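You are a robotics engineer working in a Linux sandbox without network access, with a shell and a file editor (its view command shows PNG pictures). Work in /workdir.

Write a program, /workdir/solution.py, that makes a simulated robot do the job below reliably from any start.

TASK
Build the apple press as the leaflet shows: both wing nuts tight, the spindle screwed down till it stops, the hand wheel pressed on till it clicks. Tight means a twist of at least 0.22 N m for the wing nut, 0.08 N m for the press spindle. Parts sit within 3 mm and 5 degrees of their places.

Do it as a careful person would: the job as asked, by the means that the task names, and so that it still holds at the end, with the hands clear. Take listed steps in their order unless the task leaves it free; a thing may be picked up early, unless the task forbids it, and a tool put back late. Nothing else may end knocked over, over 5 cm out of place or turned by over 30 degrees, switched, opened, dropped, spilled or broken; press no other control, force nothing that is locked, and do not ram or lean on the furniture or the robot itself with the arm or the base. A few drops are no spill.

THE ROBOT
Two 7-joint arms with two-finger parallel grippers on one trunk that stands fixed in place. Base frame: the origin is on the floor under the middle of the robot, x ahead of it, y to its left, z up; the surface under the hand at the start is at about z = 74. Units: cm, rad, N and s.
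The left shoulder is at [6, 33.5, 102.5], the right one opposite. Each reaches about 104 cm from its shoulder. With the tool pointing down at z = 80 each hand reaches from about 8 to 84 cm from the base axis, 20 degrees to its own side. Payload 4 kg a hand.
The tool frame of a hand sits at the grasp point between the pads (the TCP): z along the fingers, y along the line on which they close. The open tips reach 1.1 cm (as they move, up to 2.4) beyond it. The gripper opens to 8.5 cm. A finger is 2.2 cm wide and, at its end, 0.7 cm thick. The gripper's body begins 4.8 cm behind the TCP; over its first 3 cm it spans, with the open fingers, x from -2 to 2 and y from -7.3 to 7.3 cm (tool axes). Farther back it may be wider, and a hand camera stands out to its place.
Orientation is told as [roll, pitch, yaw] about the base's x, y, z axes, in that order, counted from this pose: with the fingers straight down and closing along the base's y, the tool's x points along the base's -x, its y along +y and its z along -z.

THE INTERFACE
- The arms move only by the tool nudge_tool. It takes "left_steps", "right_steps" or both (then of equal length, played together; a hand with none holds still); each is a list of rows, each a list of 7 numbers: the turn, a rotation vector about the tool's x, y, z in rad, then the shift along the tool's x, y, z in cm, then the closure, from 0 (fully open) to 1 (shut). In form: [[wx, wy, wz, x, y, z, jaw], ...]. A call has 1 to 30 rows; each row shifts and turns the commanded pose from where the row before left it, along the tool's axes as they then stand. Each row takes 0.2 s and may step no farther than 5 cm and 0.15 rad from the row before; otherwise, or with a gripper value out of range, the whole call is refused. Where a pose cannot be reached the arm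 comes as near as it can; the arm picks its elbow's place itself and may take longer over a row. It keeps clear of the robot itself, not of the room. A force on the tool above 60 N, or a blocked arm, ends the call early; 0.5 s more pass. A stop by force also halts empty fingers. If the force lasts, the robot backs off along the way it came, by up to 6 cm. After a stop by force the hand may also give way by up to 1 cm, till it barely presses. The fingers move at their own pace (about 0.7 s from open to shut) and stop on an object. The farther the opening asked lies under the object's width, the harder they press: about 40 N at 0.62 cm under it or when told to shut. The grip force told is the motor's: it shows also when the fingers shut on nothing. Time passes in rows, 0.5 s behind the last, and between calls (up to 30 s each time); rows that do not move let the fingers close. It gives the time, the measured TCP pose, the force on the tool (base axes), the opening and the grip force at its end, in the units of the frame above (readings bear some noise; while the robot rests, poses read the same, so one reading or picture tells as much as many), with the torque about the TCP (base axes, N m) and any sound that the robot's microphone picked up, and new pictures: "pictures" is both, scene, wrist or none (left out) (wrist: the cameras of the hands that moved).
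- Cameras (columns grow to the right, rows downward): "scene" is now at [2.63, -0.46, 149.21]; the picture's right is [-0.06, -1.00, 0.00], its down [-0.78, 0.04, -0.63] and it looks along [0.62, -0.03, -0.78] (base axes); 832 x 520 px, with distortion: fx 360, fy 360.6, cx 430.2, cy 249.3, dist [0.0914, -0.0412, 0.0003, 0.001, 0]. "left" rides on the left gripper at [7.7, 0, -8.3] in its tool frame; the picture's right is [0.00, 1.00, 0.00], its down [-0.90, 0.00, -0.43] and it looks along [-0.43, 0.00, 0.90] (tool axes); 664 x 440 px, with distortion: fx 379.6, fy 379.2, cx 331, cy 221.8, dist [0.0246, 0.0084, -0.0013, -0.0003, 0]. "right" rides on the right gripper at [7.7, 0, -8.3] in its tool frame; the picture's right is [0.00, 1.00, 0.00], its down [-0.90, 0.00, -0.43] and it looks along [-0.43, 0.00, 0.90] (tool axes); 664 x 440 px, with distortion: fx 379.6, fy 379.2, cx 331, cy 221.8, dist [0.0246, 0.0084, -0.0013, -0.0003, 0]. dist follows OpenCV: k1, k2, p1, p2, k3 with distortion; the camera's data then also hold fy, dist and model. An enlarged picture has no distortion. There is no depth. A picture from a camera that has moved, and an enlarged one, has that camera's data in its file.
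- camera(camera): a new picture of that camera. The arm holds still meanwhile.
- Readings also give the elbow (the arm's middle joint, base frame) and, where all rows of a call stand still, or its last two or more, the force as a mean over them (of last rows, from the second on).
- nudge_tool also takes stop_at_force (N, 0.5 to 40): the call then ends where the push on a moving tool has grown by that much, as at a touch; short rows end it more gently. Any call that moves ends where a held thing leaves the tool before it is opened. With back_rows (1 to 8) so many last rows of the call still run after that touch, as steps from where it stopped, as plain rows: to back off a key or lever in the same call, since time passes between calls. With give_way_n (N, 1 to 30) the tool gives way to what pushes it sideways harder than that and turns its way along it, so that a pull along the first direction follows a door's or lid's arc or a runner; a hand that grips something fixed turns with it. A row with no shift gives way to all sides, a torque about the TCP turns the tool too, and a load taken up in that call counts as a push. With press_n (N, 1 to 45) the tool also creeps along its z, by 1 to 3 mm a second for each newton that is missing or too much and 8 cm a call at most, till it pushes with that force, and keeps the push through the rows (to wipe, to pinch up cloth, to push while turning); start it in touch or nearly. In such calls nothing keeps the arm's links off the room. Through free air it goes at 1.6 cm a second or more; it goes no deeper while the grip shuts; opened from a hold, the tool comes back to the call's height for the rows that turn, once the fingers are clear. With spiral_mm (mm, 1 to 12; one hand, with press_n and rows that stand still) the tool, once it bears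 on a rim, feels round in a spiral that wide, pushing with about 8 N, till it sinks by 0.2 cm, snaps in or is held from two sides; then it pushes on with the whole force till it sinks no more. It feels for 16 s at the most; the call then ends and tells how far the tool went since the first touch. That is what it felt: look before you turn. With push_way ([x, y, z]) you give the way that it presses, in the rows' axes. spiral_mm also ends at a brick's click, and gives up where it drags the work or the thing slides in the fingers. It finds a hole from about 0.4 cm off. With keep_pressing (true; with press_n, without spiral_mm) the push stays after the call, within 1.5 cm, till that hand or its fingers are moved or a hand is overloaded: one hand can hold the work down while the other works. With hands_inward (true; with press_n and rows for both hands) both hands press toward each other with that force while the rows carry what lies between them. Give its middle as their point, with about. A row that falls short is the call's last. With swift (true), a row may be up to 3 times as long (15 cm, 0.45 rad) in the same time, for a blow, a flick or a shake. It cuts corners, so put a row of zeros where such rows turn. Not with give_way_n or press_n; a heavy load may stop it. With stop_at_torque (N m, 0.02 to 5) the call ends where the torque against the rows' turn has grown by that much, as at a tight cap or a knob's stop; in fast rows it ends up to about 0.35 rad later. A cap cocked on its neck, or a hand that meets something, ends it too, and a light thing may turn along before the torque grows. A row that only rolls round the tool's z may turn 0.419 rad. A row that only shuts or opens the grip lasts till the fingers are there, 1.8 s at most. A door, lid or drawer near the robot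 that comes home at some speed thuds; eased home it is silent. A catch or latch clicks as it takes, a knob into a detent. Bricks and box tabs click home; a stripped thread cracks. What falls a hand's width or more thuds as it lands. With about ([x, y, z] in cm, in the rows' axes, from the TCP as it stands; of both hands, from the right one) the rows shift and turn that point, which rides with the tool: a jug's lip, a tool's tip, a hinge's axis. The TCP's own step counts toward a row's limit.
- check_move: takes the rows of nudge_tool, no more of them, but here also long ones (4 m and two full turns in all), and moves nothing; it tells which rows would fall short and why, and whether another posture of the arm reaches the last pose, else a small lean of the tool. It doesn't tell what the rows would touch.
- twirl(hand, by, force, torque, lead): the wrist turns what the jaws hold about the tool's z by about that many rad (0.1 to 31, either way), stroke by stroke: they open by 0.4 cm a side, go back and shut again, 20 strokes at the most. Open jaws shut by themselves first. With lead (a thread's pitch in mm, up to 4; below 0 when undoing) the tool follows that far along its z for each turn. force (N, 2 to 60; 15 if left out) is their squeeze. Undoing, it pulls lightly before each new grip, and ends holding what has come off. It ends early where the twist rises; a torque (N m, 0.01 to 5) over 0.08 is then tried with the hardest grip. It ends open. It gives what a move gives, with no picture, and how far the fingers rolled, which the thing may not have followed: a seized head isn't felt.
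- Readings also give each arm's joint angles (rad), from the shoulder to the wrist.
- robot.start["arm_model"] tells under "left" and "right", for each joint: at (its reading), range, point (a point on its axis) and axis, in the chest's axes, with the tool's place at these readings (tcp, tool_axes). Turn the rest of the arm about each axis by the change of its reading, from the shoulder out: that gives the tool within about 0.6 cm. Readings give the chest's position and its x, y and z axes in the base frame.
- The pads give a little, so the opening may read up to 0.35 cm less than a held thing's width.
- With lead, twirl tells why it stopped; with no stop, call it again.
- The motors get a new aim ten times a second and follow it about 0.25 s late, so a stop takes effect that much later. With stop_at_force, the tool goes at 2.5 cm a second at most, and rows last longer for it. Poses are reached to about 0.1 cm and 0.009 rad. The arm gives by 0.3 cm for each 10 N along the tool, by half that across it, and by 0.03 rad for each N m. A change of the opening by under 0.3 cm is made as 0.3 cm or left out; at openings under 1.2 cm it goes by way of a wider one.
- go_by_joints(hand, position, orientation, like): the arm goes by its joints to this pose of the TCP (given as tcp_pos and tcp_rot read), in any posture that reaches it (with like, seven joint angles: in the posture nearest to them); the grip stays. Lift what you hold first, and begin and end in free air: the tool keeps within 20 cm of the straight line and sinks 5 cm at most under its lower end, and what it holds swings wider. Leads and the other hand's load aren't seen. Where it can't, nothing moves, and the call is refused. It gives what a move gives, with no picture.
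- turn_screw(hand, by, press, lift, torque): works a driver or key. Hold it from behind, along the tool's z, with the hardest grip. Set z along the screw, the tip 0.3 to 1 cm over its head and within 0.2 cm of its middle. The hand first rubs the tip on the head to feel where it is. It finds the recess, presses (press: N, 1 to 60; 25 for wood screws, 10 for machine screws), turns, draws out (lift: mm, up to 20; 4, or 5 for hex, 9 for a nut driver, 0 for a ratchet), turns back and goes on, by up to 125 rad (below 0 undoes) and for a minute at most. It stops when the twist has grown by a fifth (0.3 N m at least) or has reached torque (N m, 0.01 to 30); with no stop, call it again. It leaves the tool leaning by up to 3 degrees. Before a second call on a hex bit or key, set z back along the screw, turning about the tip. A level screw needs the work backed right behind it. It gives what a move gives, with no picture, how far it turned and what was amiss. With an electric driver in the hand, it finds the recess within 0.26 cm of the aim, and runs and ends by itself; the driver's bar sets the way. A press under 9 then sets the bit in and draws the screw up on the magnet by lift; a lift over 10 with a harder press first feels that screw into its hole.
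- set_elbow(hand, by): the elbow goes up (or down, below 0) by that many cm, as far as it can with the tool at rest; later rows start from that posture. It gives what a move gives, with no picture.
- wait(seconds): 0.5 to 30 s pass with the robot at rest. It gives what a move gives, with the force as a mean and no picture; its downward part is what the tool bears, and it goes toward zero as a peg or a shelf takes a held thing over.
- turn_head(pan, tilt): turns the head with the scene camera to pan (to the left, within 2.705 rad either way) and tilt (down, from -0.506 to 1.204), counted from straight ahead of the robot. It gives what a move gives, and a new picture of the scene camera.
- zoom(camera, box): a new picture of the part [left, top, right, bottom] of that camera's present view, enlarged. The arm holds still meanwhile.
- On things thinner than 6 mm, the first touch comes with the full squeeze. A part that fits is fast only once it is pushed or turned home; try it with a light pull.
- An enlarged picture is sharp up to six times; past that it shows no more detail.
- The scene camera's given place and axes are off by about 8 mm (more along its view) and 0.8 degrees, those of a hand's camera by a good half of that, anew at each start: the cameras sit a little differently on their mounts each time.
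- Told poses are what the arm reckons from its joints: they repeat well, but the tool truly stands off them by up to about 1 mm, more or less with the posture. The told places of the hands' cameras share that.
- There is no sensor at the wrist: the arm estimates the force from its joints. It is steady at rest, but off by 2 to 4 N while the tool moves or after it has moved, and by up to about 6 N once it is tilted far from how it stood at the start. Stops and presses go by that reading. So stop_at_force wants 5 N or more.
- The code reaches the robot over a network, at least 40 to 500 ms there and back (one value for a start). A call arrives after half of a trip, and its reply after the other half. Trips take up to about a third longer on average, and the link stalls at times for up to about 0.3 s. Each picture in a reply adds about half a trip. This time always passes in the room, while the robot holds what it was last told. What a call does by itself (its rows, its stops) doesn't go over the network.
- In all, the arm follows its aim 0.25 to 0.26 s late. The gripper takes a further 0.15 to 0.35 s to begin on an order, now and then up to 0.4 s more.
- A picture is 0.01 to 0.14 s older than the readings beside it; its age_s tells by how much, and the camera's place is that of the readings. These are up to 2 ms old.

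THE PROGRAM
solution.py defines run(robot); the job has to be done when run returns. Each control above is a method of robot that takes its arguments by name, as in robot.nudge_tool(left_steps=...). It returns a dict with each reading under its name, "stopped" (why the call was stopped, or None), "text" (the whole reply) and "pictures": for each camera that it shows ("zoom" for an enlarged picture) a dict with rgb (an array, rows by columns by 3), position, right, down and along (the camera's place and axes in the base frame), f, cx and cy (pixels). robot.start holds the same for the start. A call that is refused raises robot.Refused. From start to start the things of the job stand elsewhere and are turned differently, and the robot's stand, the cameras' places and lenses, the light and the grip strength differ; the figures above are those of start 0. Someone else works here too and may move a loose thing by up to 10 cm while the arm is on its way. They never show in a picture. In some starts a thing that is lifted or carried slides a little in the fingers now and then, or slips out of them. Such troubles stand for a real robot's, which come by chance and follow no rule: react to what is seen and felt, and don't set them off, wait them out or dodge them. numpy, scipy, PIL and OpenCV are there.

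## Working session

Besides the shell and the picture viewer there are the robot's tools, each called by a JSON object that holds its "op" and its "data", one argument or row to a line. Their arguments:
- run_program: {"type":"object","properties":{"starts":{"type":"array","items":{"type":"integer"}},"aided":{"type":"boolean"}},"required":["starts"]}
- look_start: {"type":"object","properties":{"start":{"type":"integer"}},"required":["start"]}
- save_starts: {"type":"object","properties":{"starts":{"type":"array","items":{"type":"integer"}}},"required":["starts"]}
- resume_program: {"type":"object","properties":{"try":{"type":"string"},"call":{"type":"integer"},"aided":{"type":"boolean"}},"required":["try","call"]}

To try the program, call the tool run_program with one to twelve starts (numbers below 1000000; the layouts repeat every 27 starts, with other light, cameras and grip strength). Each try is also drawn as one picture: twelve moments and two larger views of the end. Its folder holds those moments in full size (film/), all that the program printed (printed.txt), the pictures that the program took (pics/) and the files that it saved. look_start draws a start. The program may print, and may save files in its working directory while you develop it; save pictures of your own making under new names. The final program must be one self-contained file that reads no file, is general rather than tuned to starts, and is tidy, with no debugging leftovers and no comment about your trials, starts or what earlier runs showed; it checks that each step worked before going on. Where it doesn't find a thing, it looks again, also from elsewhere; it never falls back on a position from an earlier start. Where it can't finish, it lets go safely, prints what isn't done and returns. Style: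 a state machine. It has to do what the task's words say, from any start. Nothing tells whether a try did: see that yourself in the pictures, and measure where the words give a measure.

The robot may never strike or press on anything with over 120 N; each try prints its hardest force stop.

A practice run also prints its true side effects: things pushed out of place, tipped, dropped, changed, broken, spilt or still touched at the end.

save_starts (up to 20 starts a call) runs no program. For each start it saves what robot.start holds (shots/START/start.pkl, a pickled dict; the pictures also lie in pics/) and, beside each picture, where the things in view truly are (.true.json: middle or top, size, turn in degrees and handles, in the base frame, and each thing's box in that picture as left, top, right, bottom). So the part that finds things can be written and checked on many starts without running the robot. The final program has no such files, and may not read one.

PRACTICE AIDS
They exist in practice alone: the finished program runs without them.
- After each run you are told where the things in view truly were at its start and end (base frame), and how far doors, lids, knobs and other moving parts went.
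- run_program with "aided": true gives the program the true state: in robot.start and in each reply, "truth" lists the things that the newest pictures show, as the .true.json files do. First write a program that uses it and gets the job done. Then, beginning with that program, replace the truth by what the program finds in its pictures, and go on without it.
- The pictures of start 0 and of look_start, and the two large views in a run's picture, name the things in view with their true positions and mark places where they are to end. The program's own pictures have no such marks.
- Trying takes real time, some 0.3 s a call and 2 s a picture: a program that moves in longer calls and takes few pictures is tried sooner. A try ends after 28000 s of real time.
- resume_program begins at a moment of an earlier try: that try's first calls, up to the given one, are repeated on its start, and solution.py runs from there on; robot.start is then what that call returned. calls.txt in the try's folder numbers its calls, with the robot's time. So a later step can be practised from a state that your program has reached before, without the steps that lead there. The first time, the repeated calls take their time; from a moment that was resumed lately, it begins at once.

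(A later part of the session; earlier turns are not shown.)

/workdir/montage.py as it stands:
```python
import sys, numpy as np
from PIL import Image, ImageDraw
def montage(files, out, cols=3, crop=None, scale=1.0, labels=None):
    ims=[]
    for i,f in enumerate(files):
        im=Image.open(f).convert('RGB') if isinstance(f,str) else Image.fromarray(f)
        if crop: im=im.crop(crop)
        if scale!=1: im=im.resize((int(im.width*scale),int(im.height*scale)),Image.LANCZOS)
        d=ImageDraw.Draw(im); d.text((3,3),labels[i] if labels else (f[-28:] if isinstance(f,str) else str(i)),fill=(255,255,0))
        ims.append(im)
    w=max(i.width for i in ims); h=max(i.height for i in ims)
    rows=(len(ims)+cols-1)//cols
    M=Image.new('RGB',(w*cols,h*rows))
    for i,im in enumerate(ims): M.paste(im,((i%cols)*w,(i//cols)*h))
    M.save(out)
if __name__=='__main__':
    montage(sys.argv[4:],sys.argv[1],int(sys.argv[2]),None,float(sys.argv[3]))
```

View /workdir/runs/029_start115/film.png

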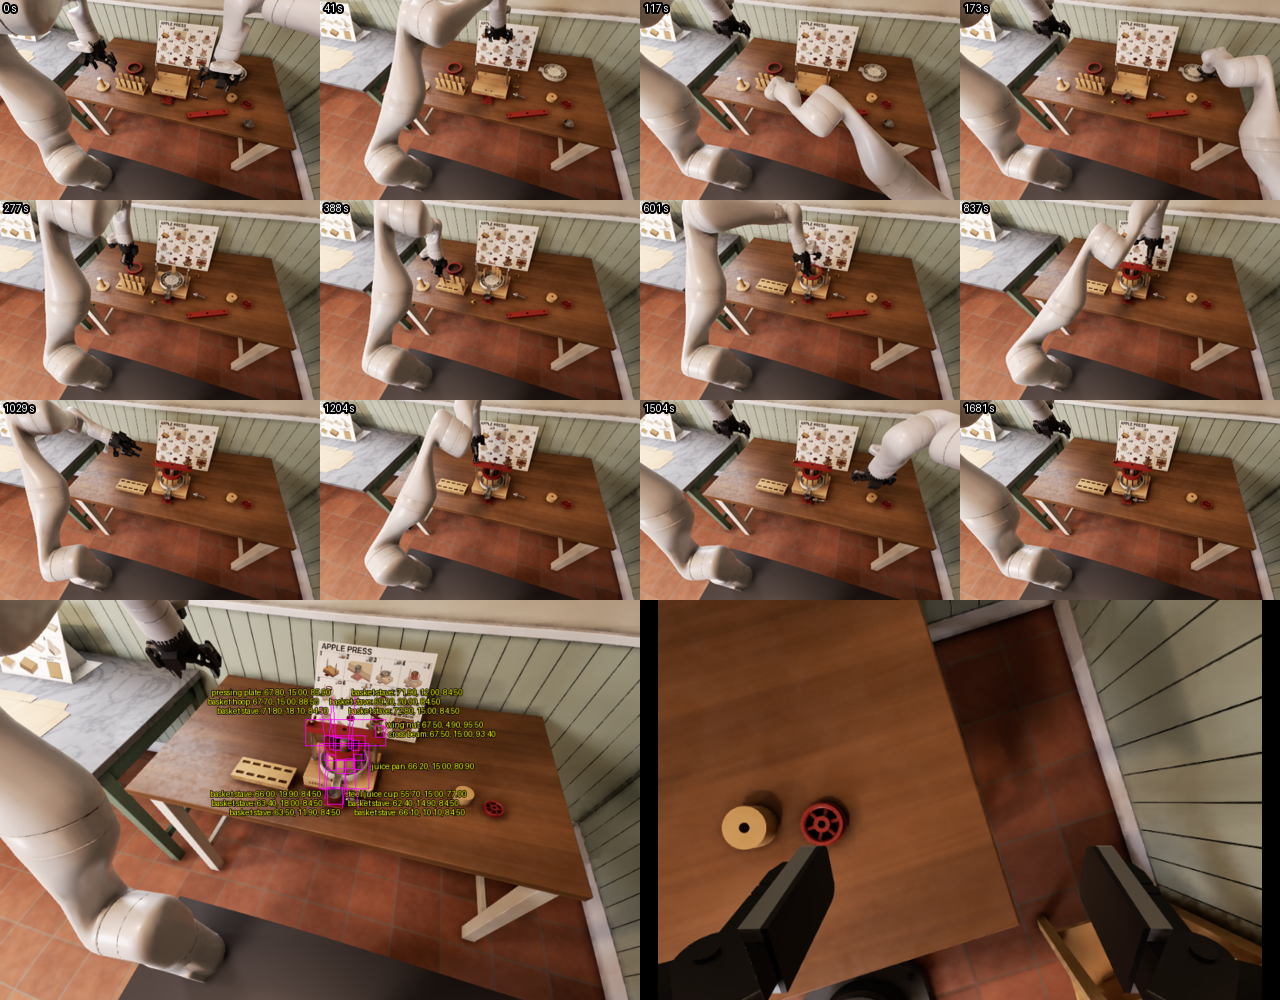

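```bash
cd /workdir && cat src/85_job.py
```

```text
# -------------------------------------------------------------------------------- the job

@dataclass(frozen=True, eq=False)
class Step:
    """A part starts rise above its place on the base, and is in once it is less than entry above it."""
    part: str
    mate: str
    offset: np.ndarray
    spins: int
    rise: float
    entry: float
    fasten: str = ''


IN_PAN = flat(0, 0, DECK, pi)
BEAM_TOP = SHOULDER + BEAM_THICKNESS


def first(results):
    return next(filter(None, results), None)


def slot(number):
    return IN_PAN @ turn(Z * number * pi / 5) @ shift((SLOT_RADIUS, 0, SLOT_FLOOR))


STEPS = (Step('cup', 'base', shift(SEAT), 24, 1.4, 0.2),
         Step('pan', 'base', IN_PAN, 1, 2.4, 0.45),
         *[Step('stave', 'pan', slot(number), 2, 2.6, 1.15) for number in (5, 3, 7, 4, 6, 2, 8, 1, 9, 0)],
         Step('hoop', 'pan', lifted(IN_PAN, 8.0), 24, 2.3, 0.9),
         Step('plate', 'hoop', lifted(IN_PAN, GRATE), 24, 8.7, 0.9),
         Step('beam', 'base', shift(Z * SHOULDER), 2, 4.3, 0.9),
         *[Step('nut', 'beam', shift((*at, LEAD_IN)), 24, 1.4, 0.35, 'reach_nut') for at in POSTS],
         Step('spindle', 'beam', shift(Z * ENTERED), 24, 3.6, 0.9, 'reach_spindle'),
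         Step('wheel', 'spindle', shift(Z * (SCREWED + COLLAR + WHEEL_TRAVEL)), 24, 1.7, 0.5, 'press_wheel'))
HOPS = [radius * heading(bearing) for radius, count in ((0, 1), (0.13, 5), (0.27, 9)) for bearing in fan(count)]
TOUCH = 8.0
FORK_GAP, FORK_HEIGHT, FORK_PLAY, HOVER = 1.95, 0.9, 0.5, 2.0
TIGHT, ASIDE = 0.55, 0.25
PATIENCE = 7


class Job:
    """The state machine: each state is a method that returns the next state."""

    def __init__(self, robot):
        self.robot, self.bench = robot, Bench(robot)
        self.surveys = self.looks = self.reviews = self.strokes = self.stalls = 0
        self.hand = self.thing = self.plan = self.way_back = self.trouble = self.stroke = None
        self.setbacks, self.detours = Counter(), Counter()
        self.state, self.step, self.aside = self.prepare, STEPS[0], {}

    def run(self):
        while self.state:
            try:
                self.state = self.state()
            except (Trouble, self.robot.Refused) as trouble:
                self.trouble, self.state = trouble, self.recover

    # getting to know the table

    def prepare(self):
        """Parks the hands, and finds how their cameras sit."""
        for hand in self.bench.hands:
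            if hand.pose[2, 3] < TABLE + 36:
                hand.slide(lifted(hand.aim, TABLE + 36 - hand.pose[2, 3]), 3.0)
        for hand in self.bench.hands:
            if not hand.swing(hand.parking(46.0)):
                self.bench.park(hand)
            for _ in range(3):
                if hand.calibrate():
                    break
                hand.slide(shift((4, -hand.sign * 6, 0)) @ hand.aim)
        return self.survey

    def survey(self):
        """Looks over the whole table for the things that are not known or lost."""
        bench = self.bench
        chart = Chart(bench.survey(3.0 * (self.surveys % 3)), (36, -72), (104, 72), 0.25)
        self.surveys += 1
        for thing in bench.things:
            if thing.lost:
                bench.refind(chart, thing, self.seats(thing))
        for kind in KINDS.values():
            while len(bench.named(kind.name)) < kind.count and kind.name != 'stave':
                pose = bench.find(chart, kind)
                if pose is None:
                    break
                bench.things.append(Thing(kind, pose))
                if kind.name == 'rack':
                    rack = bench.things[-1]
                    bench.things += [Thing(KINDS['stave'], pose @ pocket, rack) for pocket in POCKETS]
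        if self.surveys < 3 and any(len(bench.named(kind.name)) < kind.count for kind in KINDS.values()):
            return self.survey
        if bench.hull is None and bench.things:
            bench.hull = cv2.convexHull(np.vstack([thing.skin()[:, :2] for thing in bench.things]).astype(np.float32))
        return self.choose

    def search(self):
        """Looks round the place of the thing in doubt, and over the whole table if it is not there."""
        bench, thing = self.bench, self.thing
        x, y = thing.skin().mean(0)[:2]
        near = max(x - 10, 52)
        spots = [(near, y - 12), (near, y + 12), (near + 20, y + 10), (near + 20, y - 10)]
        views = bench.overlook(bench.hands[int(y < 0)], spots, np.array([x - 2, y, TABLE]))
        chart = Chart(views, (x - 22, y - 22), (x + 22, y + 22), 0.2)
        for anchor in bench.named('base') + bench.named('rack') if views else ():
            bench.track(views, anchor)
        for suspect in filter(None, (thing.carrier, thing)):
            suspect.lost = True
            if views:
                bench.refind(chart, suspect, self.seats(suspect))
        if thing.lost:
            return self.survey
        self.looks += 1
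        seen_from_afar = thing.fallen and hypot(*thing.skin().mean(0)[:2] - (x, y)) > 9
        return self.search if seen_from_afar and self.looks < 3 else self.choose

    def seats(self, thing):
        """The places in the press and in the rack into which a part may have dropped."""
        seats = [Berth(base.pose @ step.offset, base, max(step.rise, LIFT)) for base in self.bench.named('base')
                 for step in self.todo() if step.part == thing.name]
        return seats + [Berth(rack.pose @ pocket, rack) for rack in self.bench.named('rack') for pocket in POCKETS
                        if thing.name == 'stave']

    # choosing what to do

    def todo(self):
        done = [thing.step for thing in self.bench.things if thing.done]
        return [step for step in STEPS if step not in done]

    def choose(self):
        self.plan = self.hand = None
        todo = self.todo()
        if not self.reviews and (not todo or todo[0].part == 'beam'):
            return self.review
        if not todo:
            return self.finish
        self.step = step = todo[0]
        self.thing = first(thing for thing in self.bench.things if thing.step is step and not thing.lost)
        if self.thing:
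            self.strokes = self.stalls = 0
            return getattr(self, step.fasten)
        if not self.loose('base') or not self.loose(step.part):
            raise Trouble(f'the base or the {step.part} was not found')
        self.plan = self.plan_errand() or self.plan_step()
        if not self.plan:
            stray = min(self.loose(step.part), key=lambda thing: bool(thing.carrier))
            raise Trouble(f'the {step.part} cannot be brought to its place', stray)
        self.hand, self.thing = self.plan.hand, self.plan.thing
        self.thing.pose = self.thing.pose @ self.plan.twin
        self.detours[self.thing] += not self.plan.goal.final
        return self.approach

    def loose(self, name):
        return [thing for thing in self.bench.named(name) if not thing.step and not thing.lost]

    def goal(self, step):
        base, mates = self.bench.named('base')[0], self.bench.named(step.mate)
        return Goal(base, step.offset @ spins(step.spins), step.rise, step.entry, mates[0] if mates else None, True)

    def stages(self, thing):
        """Yields places where a part can be put down, to be taken again in another way."""
        bench = self.bench
        if thing.name == 'stave':
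            base, pan, rack = (bench.named(name)[0] for name in ('base', 'pan', 'rack'))
            later = [step.offset for step in self.todo()[1:] if step.part == 'stave']
            for anchor, offsets, mate in ((base, later, pan), (rack, POCKETS, rack)):
                free = [offset @ spins(2) for offset in offsets if bench.vacant(anchor.pose @ offset, thing.kind, None)]
                yield Goal(anchor, np.reshape(free, (-1, 4, 4)), 2.6, 1.15, mate)
        for rest in thing.kind.rests:
            yield bench.open_ground(thing, rest.pose)
        if thing.fallen:
            yield bench.open_ground(thing, thing.grounded())

    def plan_step(self):
        """A plan for the present step. Parts that are already at the press go first, then stray ones."""
        goal, loose = self.goal(self.step), self.loose(self.step.part)
        groups = ([thing for thing in loose if thing.carrier is goal.anchor],
                  [thing for thing in loose if not thing.carrier],
                  [thing for thing in loose if thing.carrier not in (goal.anchor, None)])
        return first(self.plan_for(group, goal) for group in groups if group)

    def plan_for(self, things, goal):
        """The cheapest plan to bring one of the things to the goal, or at least to a better place."""
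        bench, plan, rows = self.bench, None, options(self.bench.hands, things[0].kind.grips, False)
        for thing in things:
            plan = plan_direct(rows, thing, goal, bench.obstacles(thing), plan.cost if plan else np.inf) or plan
        if plan and plan.cost < DETOUR + 2:
            return plan
        things = sorted((thing for thing in things if self.detours[thing] < PATIENCE),
                        key=lambda thing: self.ease(thing, bench.obstacles(thing)))
        for thing in things[:3]:
            obstacles, limit = bench.obstacles(thing), plan.cost if plan else np.inf
            plan = first(plan_detour(bench.hands, thing, thing.kind.grips, stage, goal, obstacles, obstacles, limit)
                         for stage in self.stages(thing)) or plan
        return plan or first(map(self.plan_ahead, things[:1]))

    def plan_ahead(self, thing):
        """The first move for a part that has to be put down more than once, or that none of its grips fits."""
        hands, obstacles, grips = self.bench.hands, self.bench.obstacles(thing), thing.kind.grips
        stages, as_it_lies = list(self.stages(thing)), self.bench.open_ground(thing, thing.grounded())
        return (first(plan_detour(hands, thing, grips, stage, stages[0], obstacles, obstacles) for stage in stages[1:])
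                or first(plan_direct(options(hands, grips), thing, stage, obstacles) for stage in stages)
                or plan_direct(options(hands, thing.grabs()), thing, as_it_lies, obstacles))

    def ease(self, thing, obstacles):
        return takes(options(self.bench.hands, thing.kind.grips), thing, obstacles).cheapest()[0]

    def plan_errand(self):
        """A plan to fetch a part early, where the growing press would be in the way of it later."""
        bench, early = self.bench, [step for step in self.todo() if not step.fasten]
        base, used_up = bench.named('base')[0], [thing for step in early for thing in self.loose(step.part)]
        press = [solid for step in early for solid in KINDS[step.part].shape.placed(base.pose @ step.offset)]
        for step in self.todo()[len(early):] if early else ():
            for thing in self.loose(step.part):
                if thing.reachable or self.detours[thing] > 2:
                    continue
                left = [solid for other in bench.things if other not in (thing, *used_up) for solid in other.solids()]
                thing.reachable = self.ease(thing, Obstacles(left + press)) < DETOUR
                plan = None if thing.reachable else self.plan_fetch(thing, self.goal(step), press)
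                if plan:
                    return plan
        return None

    def plan_fetch(self, thing, goal, press):
        hands, solids = self.bench.hands, self.bench.solids(thing)
        ways = ((thing.kind.grips, thing.kind.rests[0].pose), (thing.grabs(), thing.grounded()))
        return first(plan_detour(hands, thing, grips, self.bench.open_ground(thing, rest), goal,
                                 Obstacles(solids), Obstacles(solids + press)) for grips, rest in ways)

    # moving a part

    def approach(self):
        """Looks at the part from near by."""
        bench, hand, thing, grip = self.bench, self.hand, self.thing, self.plan.grip
        hand.opening = grip.width + grip.spare
        bench.send(hand, bench.vantage(hand, thing.pose @ grip.tool))
        if thing.carrier:
            freedoms = spreads((0.15, 0.15, 0.03), (0.008, 0.008, 0.02))
        else:
            tilt, yaw = 0.015 * thing.fallen, 0.06 * (len(twins_at(thing.kind, thing.pose)) < 3)
            freedoms = spreads((0.3, 0.3, 0.03 + 2 * tilt), (tilt, tilt, yaw))
        planned = thing.pose
        thing.pose = bench.confirm([hand.view(grown(thing.skin(), 1.0))], thing, freedoms, margin=0.1)
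        cramped = hand.room(thing.pose @ grip.tool, hand.opening, bench.obstacles(thing)) < 0
        return self.choose if cramped and distance(planned, thing.pose) > 0.2 else self.grasp

    def grasp(self):
        bench, hand, thing, grip = self.bench, self.hand, self.thing, self.plan.grip
        tool = thing.pose @ grip.tool
        bench.go(hand, backed(tool, BACK_OFF))
        if not hand.follow(line(hand.aim, tool, 0.3), stop_at_force=TOUCH):
            raise Trouble(f'the hand met something on its way to the {thing.name}', thing)
        last_look = bench.match([hand.view(grown(thing.skin(), 1.0))], thing, spreads((0.07, 0.07, 0.05), (0, 0, 0.01)))
        if last_look.count > 30 and last_look.support < 0.2:
            raise Trouble(f'the {thing.name} is not between the fingers', thing)
        hand.open_to(0.0 if grip.rough else grip.width - 1.0)
        if hand.gap < 0.3 if grip.rough else abs(hand.gap - grip.width + 0.05) > 0.3:
            raise Trouble(f'the fingers missed the {thing.name}', thing)
        anchor, rise, obstacles = thing.carrier or bench, thing.rise, bench.obstacles(thing)
        while thing.fallen and rise < 10 and obstacles.room(thing.skin() + Z * rise, 0.0) < 0.3:
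            rise += 1.0
        self.way_back = Goal(anchor, [inverse(anchor.pose) @ thing.pose], rise, 1.0)
        hand.load, hand.in_hand, hand.held_gap, thing.carrier = thing, inverse(grip.tool), hand.gap, None
        if not hand.slide(lifted(hand.aim, rise), 0.4):
            raise Trouble(f'the {thing.name} did not come up')
        return self.carry

    def seat(self):
        """Where the hand has to be for its load to be at the goal."""
        return self.plan.goal.anchor.pose @ self.plan.offset @ inverse(self.hand.in_hand)

    def carry(self):
        self.bench.go(self.hand, lifted(self.seat(), self.plan.goal.rise))
        if not self.hand.holds():
            raise Trouble(f'the {self.thing.name} has left the fingers')
        return self.align

    def align(self):
        """Sees how the part sits in the fingers and where its mate is, and lines the two up."""
        bench, hand, thing, goal = self.bench, self.hand, self.thing, self.plan.goal
        views = [hand.view(grown(thing.skin(), 1.5))]
        closing = hand.pose[:3, 1]
        axes = frame(np.c_[unit(np.cross(closing, Z)), closing, Z])
        sway = (0.025, 0.025, 0.06) if hypot(*self.plan.grip.tool[:2, 3]) > 4 else (0.008, 0.025, 0.008)
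        freedoms = pivoted(spreads((0.1, 0.06, 0.2), sway, axes), thing.pose, apply(hand.pose, Z * 1.8))
        match = bench.match(views, thing, freedoms)
        if match.support > 0.45 and thing.name != 'stave':
            hand.in_hand, thing.pose = inverse(hand.pose) @ match.pose, match.pose
        if goal.mate and not bench.track(views, goal.mate) and goal.mate is goal.anchor:
            raise Trouble(f'the {goal.mate.name} is not seen where it should be', goal.mate)
        hand.slide(lifted(self.seat(), goal.rise), 0.3)
        return self.insert

    def insert(self):
        """Lowers the part till it touches. If that is too early, tries again a little to the side."""
        hand, seat, drop = self.hand, self.seat(), self.plan.grip.drop
        for hop in HOPS:
            if hop.any():
                hand.follow([lifted(hand.aim, 0.3), shift(hop) @ lifted(seat, hand.pose[2, 3] - seat[2, 3] + 0.3)])
            hand.follow(line(hand.aim, shift(hop) @ lifted(seat, drop or -1.1), 0.15), stop_at_force=TOUCH)
            height = hand.pose[2, 3] - seat[2, 3]
            if not hand.holds():
                raise Trouble(f'the {self.thing.name} has left the fingers')
            if height < -0.8:
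                raise Trouble(f'the {self.thing.name} did not touch down')
            if height < self.plan.goal.entry:
                return self.release
        raise Trouble(f'the {self.thing.name} does not go in')

    def release(self):
        hand, thing, (*_, grip, goal, offset) = self.hand, self.thing, self.plan
        hand.open_to(grip.width + grip.spare)
        hand.load, thing.pose = None, goal.anchor.pose @ offset
        thing.carrier, thing.rise = None if goal.anchor is self.bench else goal.anchor, max(goal.rise, LIFT)
        hand.slide(backed(hand.aim, BACK_OFF), 0.6)
        return self.inspect

    def inspect(self):
        """Looks whether the part is where it should be. If it is not, it will be taken again."""
        bench, hand, thing, goal = self.bench, self.hand, self.thing, self.plan.goal
        views = [hand.view(grown(thing.skin(), 1.5))]
        bench.go(hand, bench.vantage(hand, backed(hand.aim, -BACK_OFF)))
        views.append(hand.view(grown(thing.skin(), 1.5)))
        if not thing.carrier:
            turns = (0.0, -0.5, 0.5) if self.plan.grip.rough else (0.0,)
            thing.pose = bench.confirm(views, thing, spreads((0.3, 0.3, 0.03), (0, 0, 0.1)), turns)
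            return self.choose
        seen = bench.confirm(views, thing, spreads((0.12, 0.12, 0.2), (0.025, 0.025, 0.02)))
        if not goal.final or not self.fits(thing, seen):
            thing.pose = seen
            if goal.final:
                raise Trouble(f'the {thing.name} does not sit right')
            return self.choose
        thing.step = self.step
        if not self.step.fasten:
            return self.advance
        thing.pose = shift(seen[:3, 3] - thing.pose[:3, 3]) @ thing.pose
        return self.choose

    def fits(self, thing, seen):
        """Tells whether a part is near enough to the pose that it should have."""
        off, tilt = apply(seen - thing.pose, thing.shape.middle), np.linalg.norm(seen[:3, 2] - thing.pose[:3, 2])
        if self.step.fasten:
            return hypot(*off[:2]) < 0.4 and tilt < 0.2
        return hypot(*off[:2]) < 0.3 and abs(off[2]) < 0.5 and tilt < 0.07

    def advance(self):
        self.thing.done, self.reviews = True, 0
        for hand in self.bench.hands:
            hand.clicked = False
        return self.choose

    # looking the press over

    def review(self):
        """Looks whether the parts that sit loosely in the press are still in their places round the pan."""
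        bench = self.bench
        pan, cup, hoop, plate = (bench.named(name)[0] for name in ('pan', 'cup', 'hoop', 'plate'))
        self.reviews += 1
        x, y = pan.pose[:2, 3]
        self.hand, self.aside = bench.hands[int(y < 0)], {}
        views = bench.overlook(self.hand, [(x - 12, y - 13), (x - 12, y + 13)], np.array([x - 3, y, TABLE + 10]))
        if not views:
            raise Trouble('the press cannot be looked over')
        change = bench.confirm(views, pan, spreads((0.3, 0.3, 0.1), (0, 0, 0))) @ inverse(pan.pose)
        for thing in (cup, hoop, plate) if self.todo() else (cup, hoop):
            match = bench.match(views, thing, spreads((0.2, 0.2, 0.1), (0, 0, 0)), change @ thing.pose)
            off = (match.pose - change @ thing.pose)[:3, 3] * (1, 1, 0)
            if match.support < 0.25:
                raise Trouble(f'the {thing.name} is no longer in its place', thing)
            if match.support > 0.5 and hypot(*off[:2]) > ASIDE and thing is not cup:
                self.aside[thing] = off
        return self.centre if self.aside and self.reviews < 4 else self.choose

    def centre(self):
        """Shifts a part that was knocked aside back into its place, with the fingers closing along that way."""
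        bench, hand = self.bench, self.hand
        thing, off = first(self.aside.items())
        take = takes(options([hand], thing.kind.grips, False), thing, bench.obstacles(thing))
        take.costs -= 10 * np.abs(take.ways[:, :, 0, :3, 1] @ unit(off))
        cost, row, column = take.cheapest()
        if cost == np.inf:
            return self.choose
        grip, tool = take.rows[row][1], take.ways[row, column, 0]
        hand.opening = grip.width + grip.spare
        bench.send(hand, bench.vantage(hand, tool))
        seen = bench.confirm([hand.view(grown(thing.skin(), 1.5))], thing, spreads((0.25, 0.25, 0.03), (0, 0, 0)))
        tool = seen @ inverse(thing.pose) @ tool
        bench.go(hand, backed(tool, BACK_OFF))
        if hand.slide(tool, 0.3, stop_at_force=TOUCH):
            hand.open_to(grip.width - 1.0)
            hand.slide(shift(-off) @ tool, 0.1, stop_at_force=15)
            hand.open_to(grip.width + grip.spare)
        hand.slide(backed(hand.aim, BACK_OFF), 0.6)
        return self.review

    # fastening

    def height(self):
        """How far the part in work is above the foot of the base."""
        return self.thing.pose[2, 3] - self.bench.named('base')[0].pose[2, 3]

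    def count_stroke(self, most):
        self.strokes += 1
        if self.strokes > most:
            raise Trouble(f'the {self.thing.name} does not come to a stop')

    def comes_tight(self, step, idle):
        """Turns on in small steps, and tells whether the twist at rest grows well above the idle one and stays."""
        high = 0
        for _ in range(12):
            high = high + 1 if self.hand.twist() - idle > TIGHT - 0.1 * high else 0
            if high == 2:
                return True
            self.hand.follow([step @ self.hand.aim])
        return False

    def reach_nut(self):
        self.hand, pose = plan_pointing(self.bench.hands, apply(self.thing.pose, Z * FORK_HEIGHT), FORK_GAP, HOVER)
        self.hand.opening = FORK_GAP
        self.bench.send(self.hand, pose)
        return self.turn_nut

    def turn_nut(self):
        """One stroke, with the fingers as a fork to either side of the wings."""
        bench, hand, nut = self.bench, self.hand, self.thing
        self.count_stroke(22)
        views = []
        for turns in (fan(4, pi), (0.0,)):
            views.append(hand.view(grown(nut.skin(), 1.0)))
            spread = 0.1 if self.strokes > 1 else 0.15
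            nut.pose = bench.confirm(views, nut, spreads((spread, spread, 0.06), (0, 0, 0.15)), turns)
            start = wrap(hand.wound() + yaw_of(hand.aim) - yaw_of(nut.pose) + 0.9, pi) - 0.9
            hand.roll(start - hand.wound(), 0.35)
        fork = shift(apply(nut.pose, Z * FORK_HEIGHT) - apply(hand.aim, Z * tip(FORK_GAP))) @ hand.aim
        if not hand.follow([lifted(fork, HOVER), *line(lifted(fork, HOVER), fork, 0.4)], stop_at_force=TOUCH):
            raise Trouble('the fingers did not get round the nut')
        idle, tight = hand.twist(), False
        if not hand.roll(1.85 - start, 0.15 if self.height() > BEAM_TOP + 0.2 else 0.08, stop_at_torque=0.45):
            tight = self.comes_tight(turn(hand.aim[:3, 2] * 0.05, hand.aim[:3, 3]), idle)
        turned = max(hand.wound() - start - FORK_PLAY, 0.0)
        nut.pose = lifted(nut.pose, -NUT_PITCH * turned / (2 * pi)) @ turn(-Z * turned)
        hand.roll(-0.2, 0.1)
        hand.slide(lifted(hand.aim, HOVER), 0.7)
        if tight and self.height() > BEAM_TOP + 0.3:
            raise Trouble('the nut has jammed above the beam')
        return self.advance if tight else self.turn_nut

    def reach_spindle(self):
        bench, spindle = self.bench, self.thing
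        self.hand, tool = plan_strokes(bench.hands, spindle, bench.obstacles(spindle))
        self.hand.opening, self.stroke = KNURL_WIDTH + 1.0, inverse(spindle.pose) @ tool
        bench.send(self.hand, backed(tool, BACK_OFF))
        views = [self.hand.view(grown(spindle.skin(), 1.0))]
        spindle.pose = bench.confirm(views, spindle, spreads((0.1, 0.1, 0.15), (0, 0, 0)))
        if not self.hand.follow(line(self.hand.aim, spindle.pose @ self.stroke, 0.3), stop_at_force=TOUCH):
            raise Trouble('the fingers did not get round the spindle')
        return self.turn_spindle

    def turn_spindle(self):
        """One stroke, with the knurl between the fingers."""
        bench, hand, spindle = self.bench, self.hand, self.thing
        self.count_stroke(50)

        def tool(turned, sunk=0.0):
            return lifted(spindle.pose, -sunk) @ turn(Z * (STROKE / 2 - turned)) @ self.stroke

        views = [hand.view(grown(spindle.skin(), 1.0))]
        hand.follow([tool(turned) for turned in np.linspace(angle(hand.aim, tool(0)), 0, 14)])
        views.append(hand.view(grown(spindle.skin(), 1.0)))
        match = bench.match(views, spindle, spreads((0.04, 0.04, 0.06), (0, 0, 0)))
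        if match.support > spindle.kind.support:
            spindle.pose = match.pose
        hand.follow([tool(0)])
        hand.open_to(KNURL_WIDTH - 1.0)
        if abs(hand.gap - KNURL_WIDTH) > 0.5:
            hand.open_to(KNURL_WIDTH + 1.0)
            raise Trouble('the fingers missed the spindle', spindle)
        begin = hand.pose
        way = [tool(turned, (SPINDLE_PITCH + 0.2) * turned / (2 * pi)) for turned in np.linspace(0, STROKE, 17)[1:]]
        tight = (not hand.follow(way, stop_at_torque=0.35)
                 and self.comes_tight(turn(-Z * 0.03, spindle.pose[:3, 3]), min(hand.twist(), 0.2)))
        turned = angle(begin, hand.pose)
        self.stalls = self.stalls + 1 if turned < STROKE / 2 else 0
        spindle.pose = lifted(spindle.pose, -SPINDLE_PITCH * turned / (2 * pi))
        hand.open_to(KNURL_WIDTH + 1.0)
        if not tight and self.stalls < 4:
            return self.turn_spindle
        hand.slide(backed(hand.aim, BACK_OFF), 0.6)
        if self.height() > SCREWED + 0.4:
            raise Trouble('the spindle has jammed above the plate')
        return self.advance

    def press_wheel(self):
        """Pushes on the hub with the closed finger tips, harder and harder, till it clicks."""
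        bench, wheel = self.bench, self.thing
        hand, pose = plan_pointing(bench.hands, apply(wheel.pose, Z * HUB), 0.0, HOVER)
        self.hand, hand.opening = hand, 0.0
        out = pose[:3, 2] * (1, 1, 0)
        pose = shift(unit(out) * min(0.7, 10 * hypot(*out[:2]))) @ pose @ turn(Z * pi / 2)
        bench.send(hand, pose)
        hand.follow(line(pose, lifted(pose, -HOVER - 1.5), 0.15), stop_at_force=TOUCH)
        if abs(pose[2, 3] - HOVER - hand.pose[2, 3]) > 0.8:
            raise Trouble('the fingers did not meet the wheel', wheel)
        for force in (15, 25, 35, 45, 45):
            hand.follow([hand.aim] * 8, press_n=force, push_way=(-hand.aim[2, :3]).tolist())
            if hand.clicked:
                break
        hand.slide(lifted(pose, 2), 0.5)
        if not any(either.clicked for either in bench.hands):
            raise Trouble('the wheel has not clicked')
        return self.advance

    # when something goes wrong, and at the end

    def recover(self):
        """Puts back what is held, gets the hand clear, and looks for what is in doubt."""
        hand, doubt = self.hand, getattr(self.trouble, 'doubt', None)
        self.setbacks[self.step] += 1
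        if self.plan:
            self.thing.shunned.append((hand, self.plan.grip.tool))
        if hand and hand.holds() and self.plan.goal is not self.way_back:
            hand.slide(lifted(hand.aim, max(lifted(self.seat(), self.plan.goal.rise)[2, 3] - hand.aim[2, 3], 0)), 0.5)
            self.plan = self.plan._replace(goal=self.way_back, offset=self.way_back.offsets[0])
            if doubt:
                doubt.lost = True
            return self.carry
        if hand and hand.load:
            if hand.holds():
                height = hand.load.skin()[:, 2].min() - TABLE
                hand.slide(lifted(hand.aim, -height - 0.5), 0.3, stop_at_force=TOUCH)
            doubt, hand.load = hand.load, None
            doubt.pose, self.reviews = doubt.grounded(), 0
        if hand and self.setbacks[self.step] <= PATIENCE + 1:
            self.withdraw(hand)
        if self.setbacks[self.step] > PATIENCE:
            return self.finish
        if doubt and not doubt.seen:
            doubt.decoys.append(doubt.pose)
        self.plan, self.thing, self.looks = None, doubt, 0
        return self.search if doubt else self.choose if hand else self.survey

    def withdraw(self, hand):
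        if self.plan:
            hand.open_to(self.plan.grip.width + self.plan.grip.spare)
        if hand.room(hand.aim, hand.opening, self.bench.obstacles()) < 1.0:
            hand.slide(backed(hand.aim, BACK_OFF), 0.6)

    def finish(self):
        for hand in self.bench.hands:
            with contextlib.suppress(Trouble, self.robot.Refused):
                self.bench.park(hand)
        undone = ', '.join(dict.fromkeys(step.part for step in self.todo()))
        if undone:
            print(f'Not done: {undone}. Last trouble: {self.trouble}.')
        for thing, off in self.aside.items():
            print(f'Not done: the {thing.name} is {hypot(*off[:2]):.2f} cm off its place.')
        if not undone and not self.aside:
            print('The apple press is built.')
        return None


def run(robot):
    Job(robot).run()
```

```bash
cd /workdir && grep -n -E "find|spindle" runs/029_start115/log.txt | head -60 | cut -c1-250; sed -n '/^\[719 /,/^\[745 /p' runs/029_start115/log.txt | cut -c1-250; cat tmp/m.py; ls runs/029_start115/dbg | tail -40
```

```text
4:[34 58]    find base (array([67.589, 15.062, 74.   ]), 0, array([0., 0., 1.]))
5:[34 58]    find leaflet (array([90.198, 13.439, 74.   ]), -1, array([0., 0., 1.]))
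6:[34 58]    find rack (array([60.587, 41.579, 74.   ]), -1, array([0., 0., 1.]))
7:[34 58]    find pan (array([ 91.952, -26.301,  74.   ]), 79, array([0., 0., 1.]))
8:[34 58]    find hoop (array([79.001, 47.834, 74.   ]), 0, array([0., 0., 1.]))
9:[34 58]    find plate (array([55.803, 61.434, 74.   ]), 0, array([0., 0., 1.]))
10:[34 58]    find stand (array([ 67.103, -24.446,  74.   ]), 0, array([0., 0., 1.]))
11:[34 58]    find beam (array([ 51.41 , -10.638,  74.   ]), 21, array([0., 0., 1.]))
12:[34 58]    find wheel (array([ 64.702, -33.331,  74.   ]), 0, array([0., 0., 1.]))
13:[34 58]    find spindle (array([63.89 , -9.604, 74.56 ]), 179, array([0.   , 0.991, 0.13 ]))
14:[34 58]    find cup (array([ 49.742, -32.164,  74.   ]), 0, array([0., 0., 1.]))
15:[34 58]    find nut (array([84.189, -1.841, 74.75 ]), -141, array([0., 1., 0.]))
16:[34 58]    find nut (array([70.451, -1.778, 74.75 ]), 100, array([0., 1., 0.]))
427:[719 1270] == PLAN 17 spindle [63.89  -9.604 74.56 ] left w 2.9 cost 3.9 lean 19 68 
428:[722 1275]    match spindle sup 0.40 n 159 d [-0.082 -0.13  -0.005] deg [ 0.   0.  -5.4]
429:[728 1283]    match spindle sup 0.27 n 155 d [-0.108 -0.093 -0.029] deg [-0.   0.   0.8]
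437:[743 1306]    match spindle sup 0.18 n 348 d [-0.495 -0.486 -0.004] deg [-0.  -0.  12.4]
438:[743 1306]    hunt spindle [57.17   7.023 75.081] tilt 83 
440:[743 1306] !! TROUBLE in choose : the spindle cannot be brought to its place
445:[751 1332]    match spindle sup 0.55 n 543 d [0.097 0.042 0.007] deg [0.  0.  0.7]
446:[751 1332]    hunt spindle None
450:[769 1373]    match spindle sup 0.58 n 328 d [-0.433 -0.059 -0.034] deg [-0.   0.  -2.2]
451:[769 1373]    hunt spindle [56.908  6.986 75.122] tilt 83 
453:[769 1373] !! TROUBLE in choose : the spindle cannot be brought to its place
459:[779 1413]    match spindle sup 0.52 n 539 d [0.535 0.121 0.009] deg [-0.  -0.   2.9]
460:[779 1413]    hunt spindle None
463:[796 1451]    match spindle sup 0.56 n 315 d [ 0.085  0.022 -0.034] deg [-0.  -0.   0.1]
464:[796 1451]    hunt spindle None
466:[796 1451] !! TROUBLE in choose : the base or the spindle was not found
470:[815 1504]    match spindle sup 0.55 n 374 d [ 0.035  0.019 -0.036] deg [ 0.  -0.   0.1]
471:[815 1504]    hunt spindle None
473:[815 1504] !! TROUBLE in choose : the base or the spindle was not found
477:[834 1552]    match spindle sup 0.55 n 332 d [-0.018  0.04  -0.04 ] deg [ 0.  -0.  -0.5]
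478:[834 1552]    hunt spindle None
480:[834 1552] !! TROUBLE in choose : the base or the spindle was not found
484:[853 1603]    match spindle sup 0.57 n 315 d [-0.047  0.022 -0.024] deg [-0.   0.  -0.7]
485:[853 1603]    hunt spindle None
487:[853 1603] !! TROUBLE in choose : the base or the spindle was not found
491:[872 1654]    match spindle sup 0.54 n 378 d [ 0.049  0.022 -0.059] deg [-0.  -0.   0.1]
492:[872 1654]    hunt spindle None
494:[872 1654] !! TROUBLE in choose : the base or the spindle was not found
[719 1270]    turn_nut 13 at [-0.015 10.    20.409] cpu 2
[719 1270] == PLAN 17 spindle [63.89  -9.604 74.56 ] left w 2.9 cost 3.9 lean 19 68 
[722 1275]    match spindle sup 0.40 n 159 d [-0.082 -0.13  -0.005] deg [ 0.   0.  -5.4]
[728 1283]    match spindle sup 0.27 n 155 d [-0.108 -0.093 -0.029] deg [-0.   0.   0.8]
[730 1287]    grasp gap 2.790 sq 41.800 F [ 1.2  0.  -4.3] cpu 1
[733 1293]   <nudge_tool> stopped in row 8 (left hand): the held thing left the tool; the commanded pose is now the measured one F [-1.3 -0.5 -3.2] T [ 0.13 -0.26 -0.28]
[733 1293] !! TROUBLE in carry : the left hand was stopped on its way
[733 1293] >> recover
[734 1294] >> search
[743 1306]    match base sup 0.70 n 1178 d [0.105 0.018 0.   ] deg [0. 0. 0.]
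[743 1306]    match rack sup 0.84 n 446 d [-0.059 -0.062  0.   ] deg [0. 0. 0.]
[743 1306]    match spindle sup 0.18 n 348 d [-0.495 -0.486 -0.004] deg [-0.  -0.  12.4]
[743 1306]    hunt spindle [57.17   7.023 75.081] tilt 83 
[743 1306]    search cpu 14
[743 1306] !! TROUBLE in choose : the spindle cannot be brought to its place
[743 1306] >> recover
[743 1306] >> search
[751 1332]    match base sup 0.69 n 1178 d [-0.007  0.01   0.   ] deg [0. 0. 0.]
[751 1332]    match rack sup 0.82 n 439 d [-0.019  0.008  0.   ] deg [0. 0. 0.]
[751 1332]    match spindle sup 0.55 n 543 d [0.097 0.042 0.007] deg [0.  0.  0.7]
[751 1332]    hunt spindle None
[751 1332]    search cpu 13
[751 1332] >> survey
[761 1364]    swing left drift 1.01 -> 0.02 True
[769 1373]    match spindle sup 0.58 n 328 d [-0.433 -0.059 -0.034] deg [-0.   0.  -2.2]
[769 1373]    hunt spindle [56.908  6.986 75.122] tilt 83 
[769 1373]    survey cpu 23
[769 1373] !! TROUBLE in choose : the spindle cannot be brought to its place
[769 1373] >> recover
[769 1373] >> search
[771 1402]    swing right drift 0.42 -> 0.04 True
[779 1413]    match base sup 0.68 n 1182 d [-0.014  0.002  0.   ] deg [0. 0. 0.]
[779 1413]    match rack sup 0.88 n 439 d [-0.017  0.012  0.   ] deg [0. 0. 0.]
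[779 1413]    match spindle sup 0.52 n 539 d [0.535 0.121 0.009] deg [-0.  -0.   2.9]
[779 1413]    hunt spindle None
[779 1413]    search cpu 12
[779 1413] >> survey
[796 1451]    match spindle sup 0.56 n 315 d [ 0.085  0.022 -0.034] deg [-0.  -0.   0.1]
[796 1451]    hunt spindle None
[796 1451]    survey cpu 24
[796 1451] !! TROUBLE in choose : the base or the spindle was not found
[796 1451] >> recover
[796 1451] >> survey
[807 1492]    swing left drift 0.67 -> 0.03 True
[815 1504]    match spindle sup 0.55 n 374 d [ 0.035  0.019 -0.036] deg [ 0.  -0.   0.1]
[815 1504]    hunt spindle None
[815 1504]    survey cpu 23
[815 1504] !! TROUBLE in choose : the base or the spindle was not found
[815 1504] >> recover
[815 1504] >> survey
[817 1530]    swing right drift 0.62 -> 0.02 True
[834 1552]    match spindle sup 0.55 n 332 d [-0.018  0.04  -0.04 ] deg [ 0.  -0.  -0.5]
[834 1552]    hunt spindle None
[834 1552]    survey cpu 24
[834 1552] !! TROUBLE in choose : the base or the spindle was not found
[834 1552] >> recover
[834 1552] >> survey
[845 1595]    swing left drift 0.60 -> 0.01 True
[853 1603]    match spindle sup 0.57 n 315 d [-0.047  0.022 -0.024] deg [-0.   0.  -0.7]
[853 1603]    hunt spindle None
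[853 1603]    survey cpu 23
[853 1603] !! TROUBLE in choose : the base or the spindle was not found
[853 1603] >> recover
[853 1603] >> survey
[855 1630]    swing right drift 0.61 -> 0.02 True
[872 1654]    match spindle sup 0.54 n 378 d [ 0.049  0.022 -0.059] deg [-0.  -0.   0.1]
[872 1654]    hunt spindle None
[872 1654]    survey cpu 24
[872 1654] !! TROUBLE in choose : the base or the spindle was not found
[872 1654] >> recover
[872 1654] >> finish
[873 1681] cpu 322.696
"""m.py run:n[,n..] ...  -> montage of dbg overlays"""
import sys,cv2,glob; sys.path.insert(0,'/workdir')
from montage import montage
import os
ims=[]; args=sys.argv[1:]; cols=3; sc=0.7
for a in args:
    if a.startswith('-c'): cols=int(a[2:]); continue
    if a.startswith('-s'): sc=float(a[2:]); continue
    r,ns=a.split(':'); d=glob.glob('/workdir/runs/%s'%r)[0]
    for n in ns.split(','):
        f=sorted(glob.glob(d+'/dbg/*.jpg')); g=[x for x in f if int(os.path.basename(x)[:4])<=int(n)][-1]; ims.append(cv2.imread(g)[...,::-1].copy())
if os.path.exists('/workdir/tmp/a.png'): os.remove('/workdir/tmp/a.png')
montage(ims,'/workdir/tmp/a.png',cols,None,sc)
0809.jpg
0811.jpg
0813.jpg
0815.jpg
0815_choose.snap
0815_recover.snap
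0815_survey.snap
0819.jpg
0821.jpg
0823.jpg
0825.jpg
0828.jpg
0830.jpg
0832.jpg
0834.jpg
0834_choose.snap
0834_recover.snap
0834_survey.snap
0837.jpg
0839.jpg
0841.jpg
0843.jpg
0847.jpg
0849.jpg
0851.jpg
0853.jpg
0853_choose.snap
0853_recover.snap
0853_survey.snap
0857.jpg
0859.jpg
0861.jpg
0863.jpg
0866.jpg
0868.jpg
0870.jpg
0872.jpg
0872_choose.snap
0872_finish.snap
0872_recover.snap
```

```bash
cd /workdir && cat src/60_parts.py
```

```text
# ------------------------------------------------------------------------------- the parts

Grip = namedtuple('Grip', 'tool width spare cost rough drop')
Rest = namedtuple('Rest', 'pose yaws')
Kind = namedtuple('Kind', 'name count shape twins grips rests score support')
LEANS = (0, 8, 15, 22, 28, 34, 40, 46, 52)
LIFT = 2.5


def pinches(contact, closing, depth, width, spare, leans=LEANS, up=Z, cost=0.0, rough=False, drop=0.0):
    """Grips that close along an axis, leaning about it, with the pads' low corner depth under the contact.

    They open by spare more than the width. Rough grips serve only to move a part to a better place.
    Grips with a drop let go that far above the seat, where the fingers would not fit lower down.
    """
    grips, side = [], np.cross(closing, up)
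    for lean in map(radians, leans):
        back, across = up * cos(lean) + side * sin(lean), side * cos(lean) - up * sin(lean)
        inset = min(PAD, depth / (abs(sin(lean)) + cos(lean)))
        overlap = (depth - inset * abs(sin(lean))) / cos(lean)
        origin = contact + back * (tip(width) - overlap) - np.sign(lean) * across * (PAD - inset)
        for way in (np.array(closing, float), -np.array(closing, float)):
            tool = frame(np.c_[np.cross(back, way), way, -back], origin)
            grips.append(Grip(tool, width, spare, cost, rough, drop))
    return grips


def either_way(leans):
    return sorted({*leans, *(-lean for lean in leans)})


def spins(count):
    return np.array([turn(Z * 2 * pi * k / count) for k in range(count)])


def flips(height):
    return np.r_[spins(2), turn(X * pi, Z * height / 2) @ spins(2)]


def fan(count, period=2 * pi):
    return np.arange(count) * period / count


def resting(yaws=(0.0,), height=0.0, tilt=(0.0, 0.0, 0.0)):
    return Rest(shift(Z * (TABLE + height)) @ turn(tilt), yaws)


def up_at(tilt):
    """The way up, in the axes of a part that is tilted about its x."""
    return np.array([0.0, sin(tilt), cos(tilt)])


NUT_TIPPED, PLATE_TIPPED, CUP_TIPPED, SPINDLE_LYING = 2.0, 1.96, -1.485, 1.44


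def pan_grips():
    return [grip for way in map(heading, np.radians(range(30, 331, 15)))
            for grip in pinches(7.79 * way + 2.1 * Z, way, 0.68, 0.43, 0.8, either_way(LEANS))]


def stave_grips():
    leans = (0, 4, 8, 12, 15, 18, 22, 28, 34, 40, 46, 52, 58)
    lying = [-lean for lean in range(22, 71, 6)]
    return (pinches((0, 0, 8.0), X, 1.1, 0.9, 1.0, leans)
            + pinches((0, 0.35, 8.35), X, 0.65, 0.9, 0.7, leans, cost=0.4)
            + pinches((0, 0, 8.0), Y, 1.0, 2.6, 1.0, cost=0.4)
            + pinches((0, 0, 8.55), Y, 0.45, 2.6, 0.8, cost=1.5, drop=0.8)
            + pinches((0, 0, 8.1), Y, 0.3, 2.6, 1.0, lying, X, cost=1.0)
            + pinches((0, 0, 8.6), Y, 0.3, 2.6, 0.8, lying, X, cost=3.0, drop=0.8)
            + pinches((0, -0.5, 8.0), X, 0.8, 0.9, 1.0, lying, -Y, cost=1.0)
            + [grip for z in (2.0, 4.5, 7.0) for closing, up, depth, width in ((Y, X, 0.3, 2.6), (X, -Y, 0.3, 0.9))
               for grip in pinches((0, 0, z), closing, depth, width, 1.0, either_way(LEANS), up, 1.0, True)])


def plate_grips():
    leans = LEANS + (58, 64)
    return (pinches((0, 0, 7.5), X, 1.1, 2.78, 1.4, leans)
            + pinches((0, 0, 5.5), X, 1.0, 2.78, 1.4, either_way(leans), up_at(PLATE_TIPPED), 1, True))


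def beam_grips():
    ways = (((0, 4, 1.1), X, 0.85, 3.4, Z), ((0.8, 0, 1), Z, 0.7, 2.0, X), ((0.8, 4, 1), Z, 0.7, 2.0, X))
    return sum((pinches(contact, closing, depth, width, 1.0, either_way(LEANS), up, 1 + contact[1], True)
                for contact, closing, depth, width, up in ways), pinches((0, 0, 1.1), X, 0.85, 3.4, 1.4))


def nut_grips():
    leans = range(-72, 73, 4)
    return (pinches((0, 0, 1.65), X, 0.58, 4.0, 1.0, leans, Y)
            + pinches((0, 0, 1.6), X, 0.38, 4.0, 1.0, leans, up_at(NUT_TIPPED), 6))


KNURL_MIDDLE, KNURL_WIDTH = Z * (NECK + COLLAR) / 2, 2 * KNURL


def spindle_grips():
    """The knurl is round, so the fingers may also come at it from the side."""
    leans, up = either_way(LEANS + (58, 64)), up_at(SPINDLE_LYING)
    grips = pinches((0, 0, 4.2), X, 0.85, 1.18, 1.0, leans, up, 1, True)
    for cant, depth in ((0, 1.05), (0.21, 0.68), (-0.21, 0.68), (0.42, 0.35), (-0.42, 0.35)):
        closing, canted = apply(turn(Z * cant), (X, up))
        grips += pinches(KNURL_MIDDLE, closing, depth, KNURL_WIDTH, 1.0, leans, canted, 4 * abs(cant), abs(cant) > 0.3)
    return grips


def cup_grips():
    return (pinches((0, 0, 2.9), X, 1.2, 4.8, 1.4)
            + pinches((0, 0, 2.0), X, 1.0, 4.7, 1.4, either_way(LEANS), up_at(CUP_TIPPED), 1, True)
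            + pinches((0, 0, 1.2), -X, 1.0, 4.6, 1.4, LEANS, -Z, 0, True))


UPRIGHT = [resting()]

# A part begins in the first of its rests, and can be put down in any of them.
KINDS = {kind.name: kind for kind in (
    Kind('base', 1, BASE, spins(1), [], [resting(np.arange(-0.32, 0.33, 0.04))], 1.3, 0.3),
    Kind('leaflet', 1, LEAFLET, spins(1), [], [resting(np.arange(-0.51, 0.52, 0.03))], 1.1, 0.3),
    Kind('rack', 1, RACK, spins(2), [], [resting(fan(52, pi))], 0.6, 0.3),
    Kind('pan', 1, PAN, spins(1), pan_grips(), [resting(fan(60))], 1.5, 0.35),
    Kind('hoop', 1, HOOP, spins(24), pinches((5.385, 0, 1.3), X, 1.05, 1.73, 1.4, either_way(LEANS)),
         UPRIGHT, 1.0, 0.35),
    Kind('plate', 1, PLATE, spins(24), plate_grips(),
         [*UPRIGHT, resting(height=4.51, tilt=X * PLATE_TIPPED)], 0.9, 0.35),
    Kind('stand', 1, STAND, spins(1), [], UPRIGHT, 1.0, 0.3),
    Kind('beam', 1, BEAM, flips(BEAM_THICKNESS), beam_grips(),
         [resting(fan(62, pi)), resting(height=1.2, tilt=-Y * pi / 4), resting(height=1.7, tilt=-Y * pi / 2)],
         0.6, 0.35),
    Kind('wheel', 1, WHEEL, spins(24), pinches((0, 0, 0.8), X, 0.62, 5.7, 1.2), UPRIGHT, 0.85, 0.35),
    Kind('spindle', 1, SPINDLE, spins(24), spindle_grips(), [resting(fan(62), 0.56, X * SPINDLE_LYING)], 1.0, 0.3),
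    Kind('cup', 1, CUP, spins(24), cup_grips(), [*UPRIGHT, resting(height=2.1, tilt=X * CUP_TIPPED)], 0.5, 0.35),
    Kind('nut', 2, NUT, spins(2), nut_grips(),
         [resting(fan(32), BOSS, X * pi / 2), resting(height=1.14, tilt=X * NUT_TIPPED)], 0.5, 0.3),
    Kind('stave', 10, STAVE, flips(STAVE_LENGTH), stave_grips(), [resting(fan(32, pi), 0.45, -Y * pi / 2)], 0.6, 0.3))}


def twins_at(kind, pose):
    """The turns that leave a part as it looks, with the same side up."""
    return kind.twins[np.linalg.norm((pose @ kind.twins - pose)[:, 2, :3], axis=1) < 0.2]


def levelled(kind, pose):
    """A part's pose, brought into the nearest of its rests on the table."""
    twin, rest = max(itertools.product(pose @ kind.twins, kind.rests),
                     key=lambda pair: pair[0][2, :3] @ pair[1].pose[2, :3])
    level = turn(Z * yaw_of(twin @ inverse(rest.pose))) @ rest.pose
    return shift(apply(twin - level, kind.shape.middle) * (1, 1, 0)) @ level


class Thing:
    """A thing on the table: where it is, what it stands in, which step put it in, and whether that is done."""

    def __init__(self, kind, pose, carrier=None):
        self.kind, self.shape, self.name = kind, kind.shape, kind.name
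        self.pose, self.carrier, self.rise, self.step = pose, carrier, LIFT, None
        self.done = self.seen = self.lost = self.reachable = False
        self.shunned, self.decoys = [], []

    def solids(self):
        return self.shape.placed(self.pose)

    def skin(self):
        return apply(self.pose, self.shape.skin)

    def grounded(self):
        """The pose brought straight down onto the table."""
        lowest = self.skin()[:, 2].min()
        return lifted(self.pose, np.clip(lowest, TABLE, TABLE + 0.12) - lowest)

    def settle(self, pose, carrier, rise):
        """Notes that the part has got somewhere by itself. Where it is nearly at rest on the table, it is so."""
        self.pose, self.carrier, self.rise, self.step = pose, carrier, rise, None
        self.done = self.seen = self.reachable = False
        if not carrier:
            level = levelled(self.kind, pose)
            if min(np.abs(apply(pose @ twin - level, self.shape.skin)).max() for twin in self.kind.twins) < 0.55:
                self.pose = level
            elif self.skin()[:, 2].min() < TABLE + 0.4:
                self.pose = self.grounded()
        return self.pose

    @property
    def fallen(self):
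        return not self.carrier and not np.allclose(self.pose[2], self.kind.rests[0].pose[2], atol=0.15)

    def twins(self):
        return self.kind.twins if self.fallen else twins_at(self.kind, self.pose)

    def grabs(self):
        """Rough grips from above that shut on whatever of the part lies between the fingers."""
        grips, skin = [], self.skin()
        middle = skin.mean(0)
        for closing in map(heading, fan(24, pi)):
            across = (skin - middle) @ closing
            contact, width = middle + closing * (across.min() + across.max()) / 2, np.ptp(across) + 0.2
            if width < FULL_GAP - 0.8:
                depth = min(1.0, middle[2] - TABLE - 0.18)
                grips += pinches(contact, closing, depth, width, 0.8, either_way(LEANS), Z, width, True)
        return [grip._replace(tool=inverse(self.pose) @ grip.tool) for grip in grips]
```

```bash
cd /workdir && python3 tmp/m.py 029_start115:722,728,743,751,749,747 -c3 -s0.75
```

```text
(no output)
```

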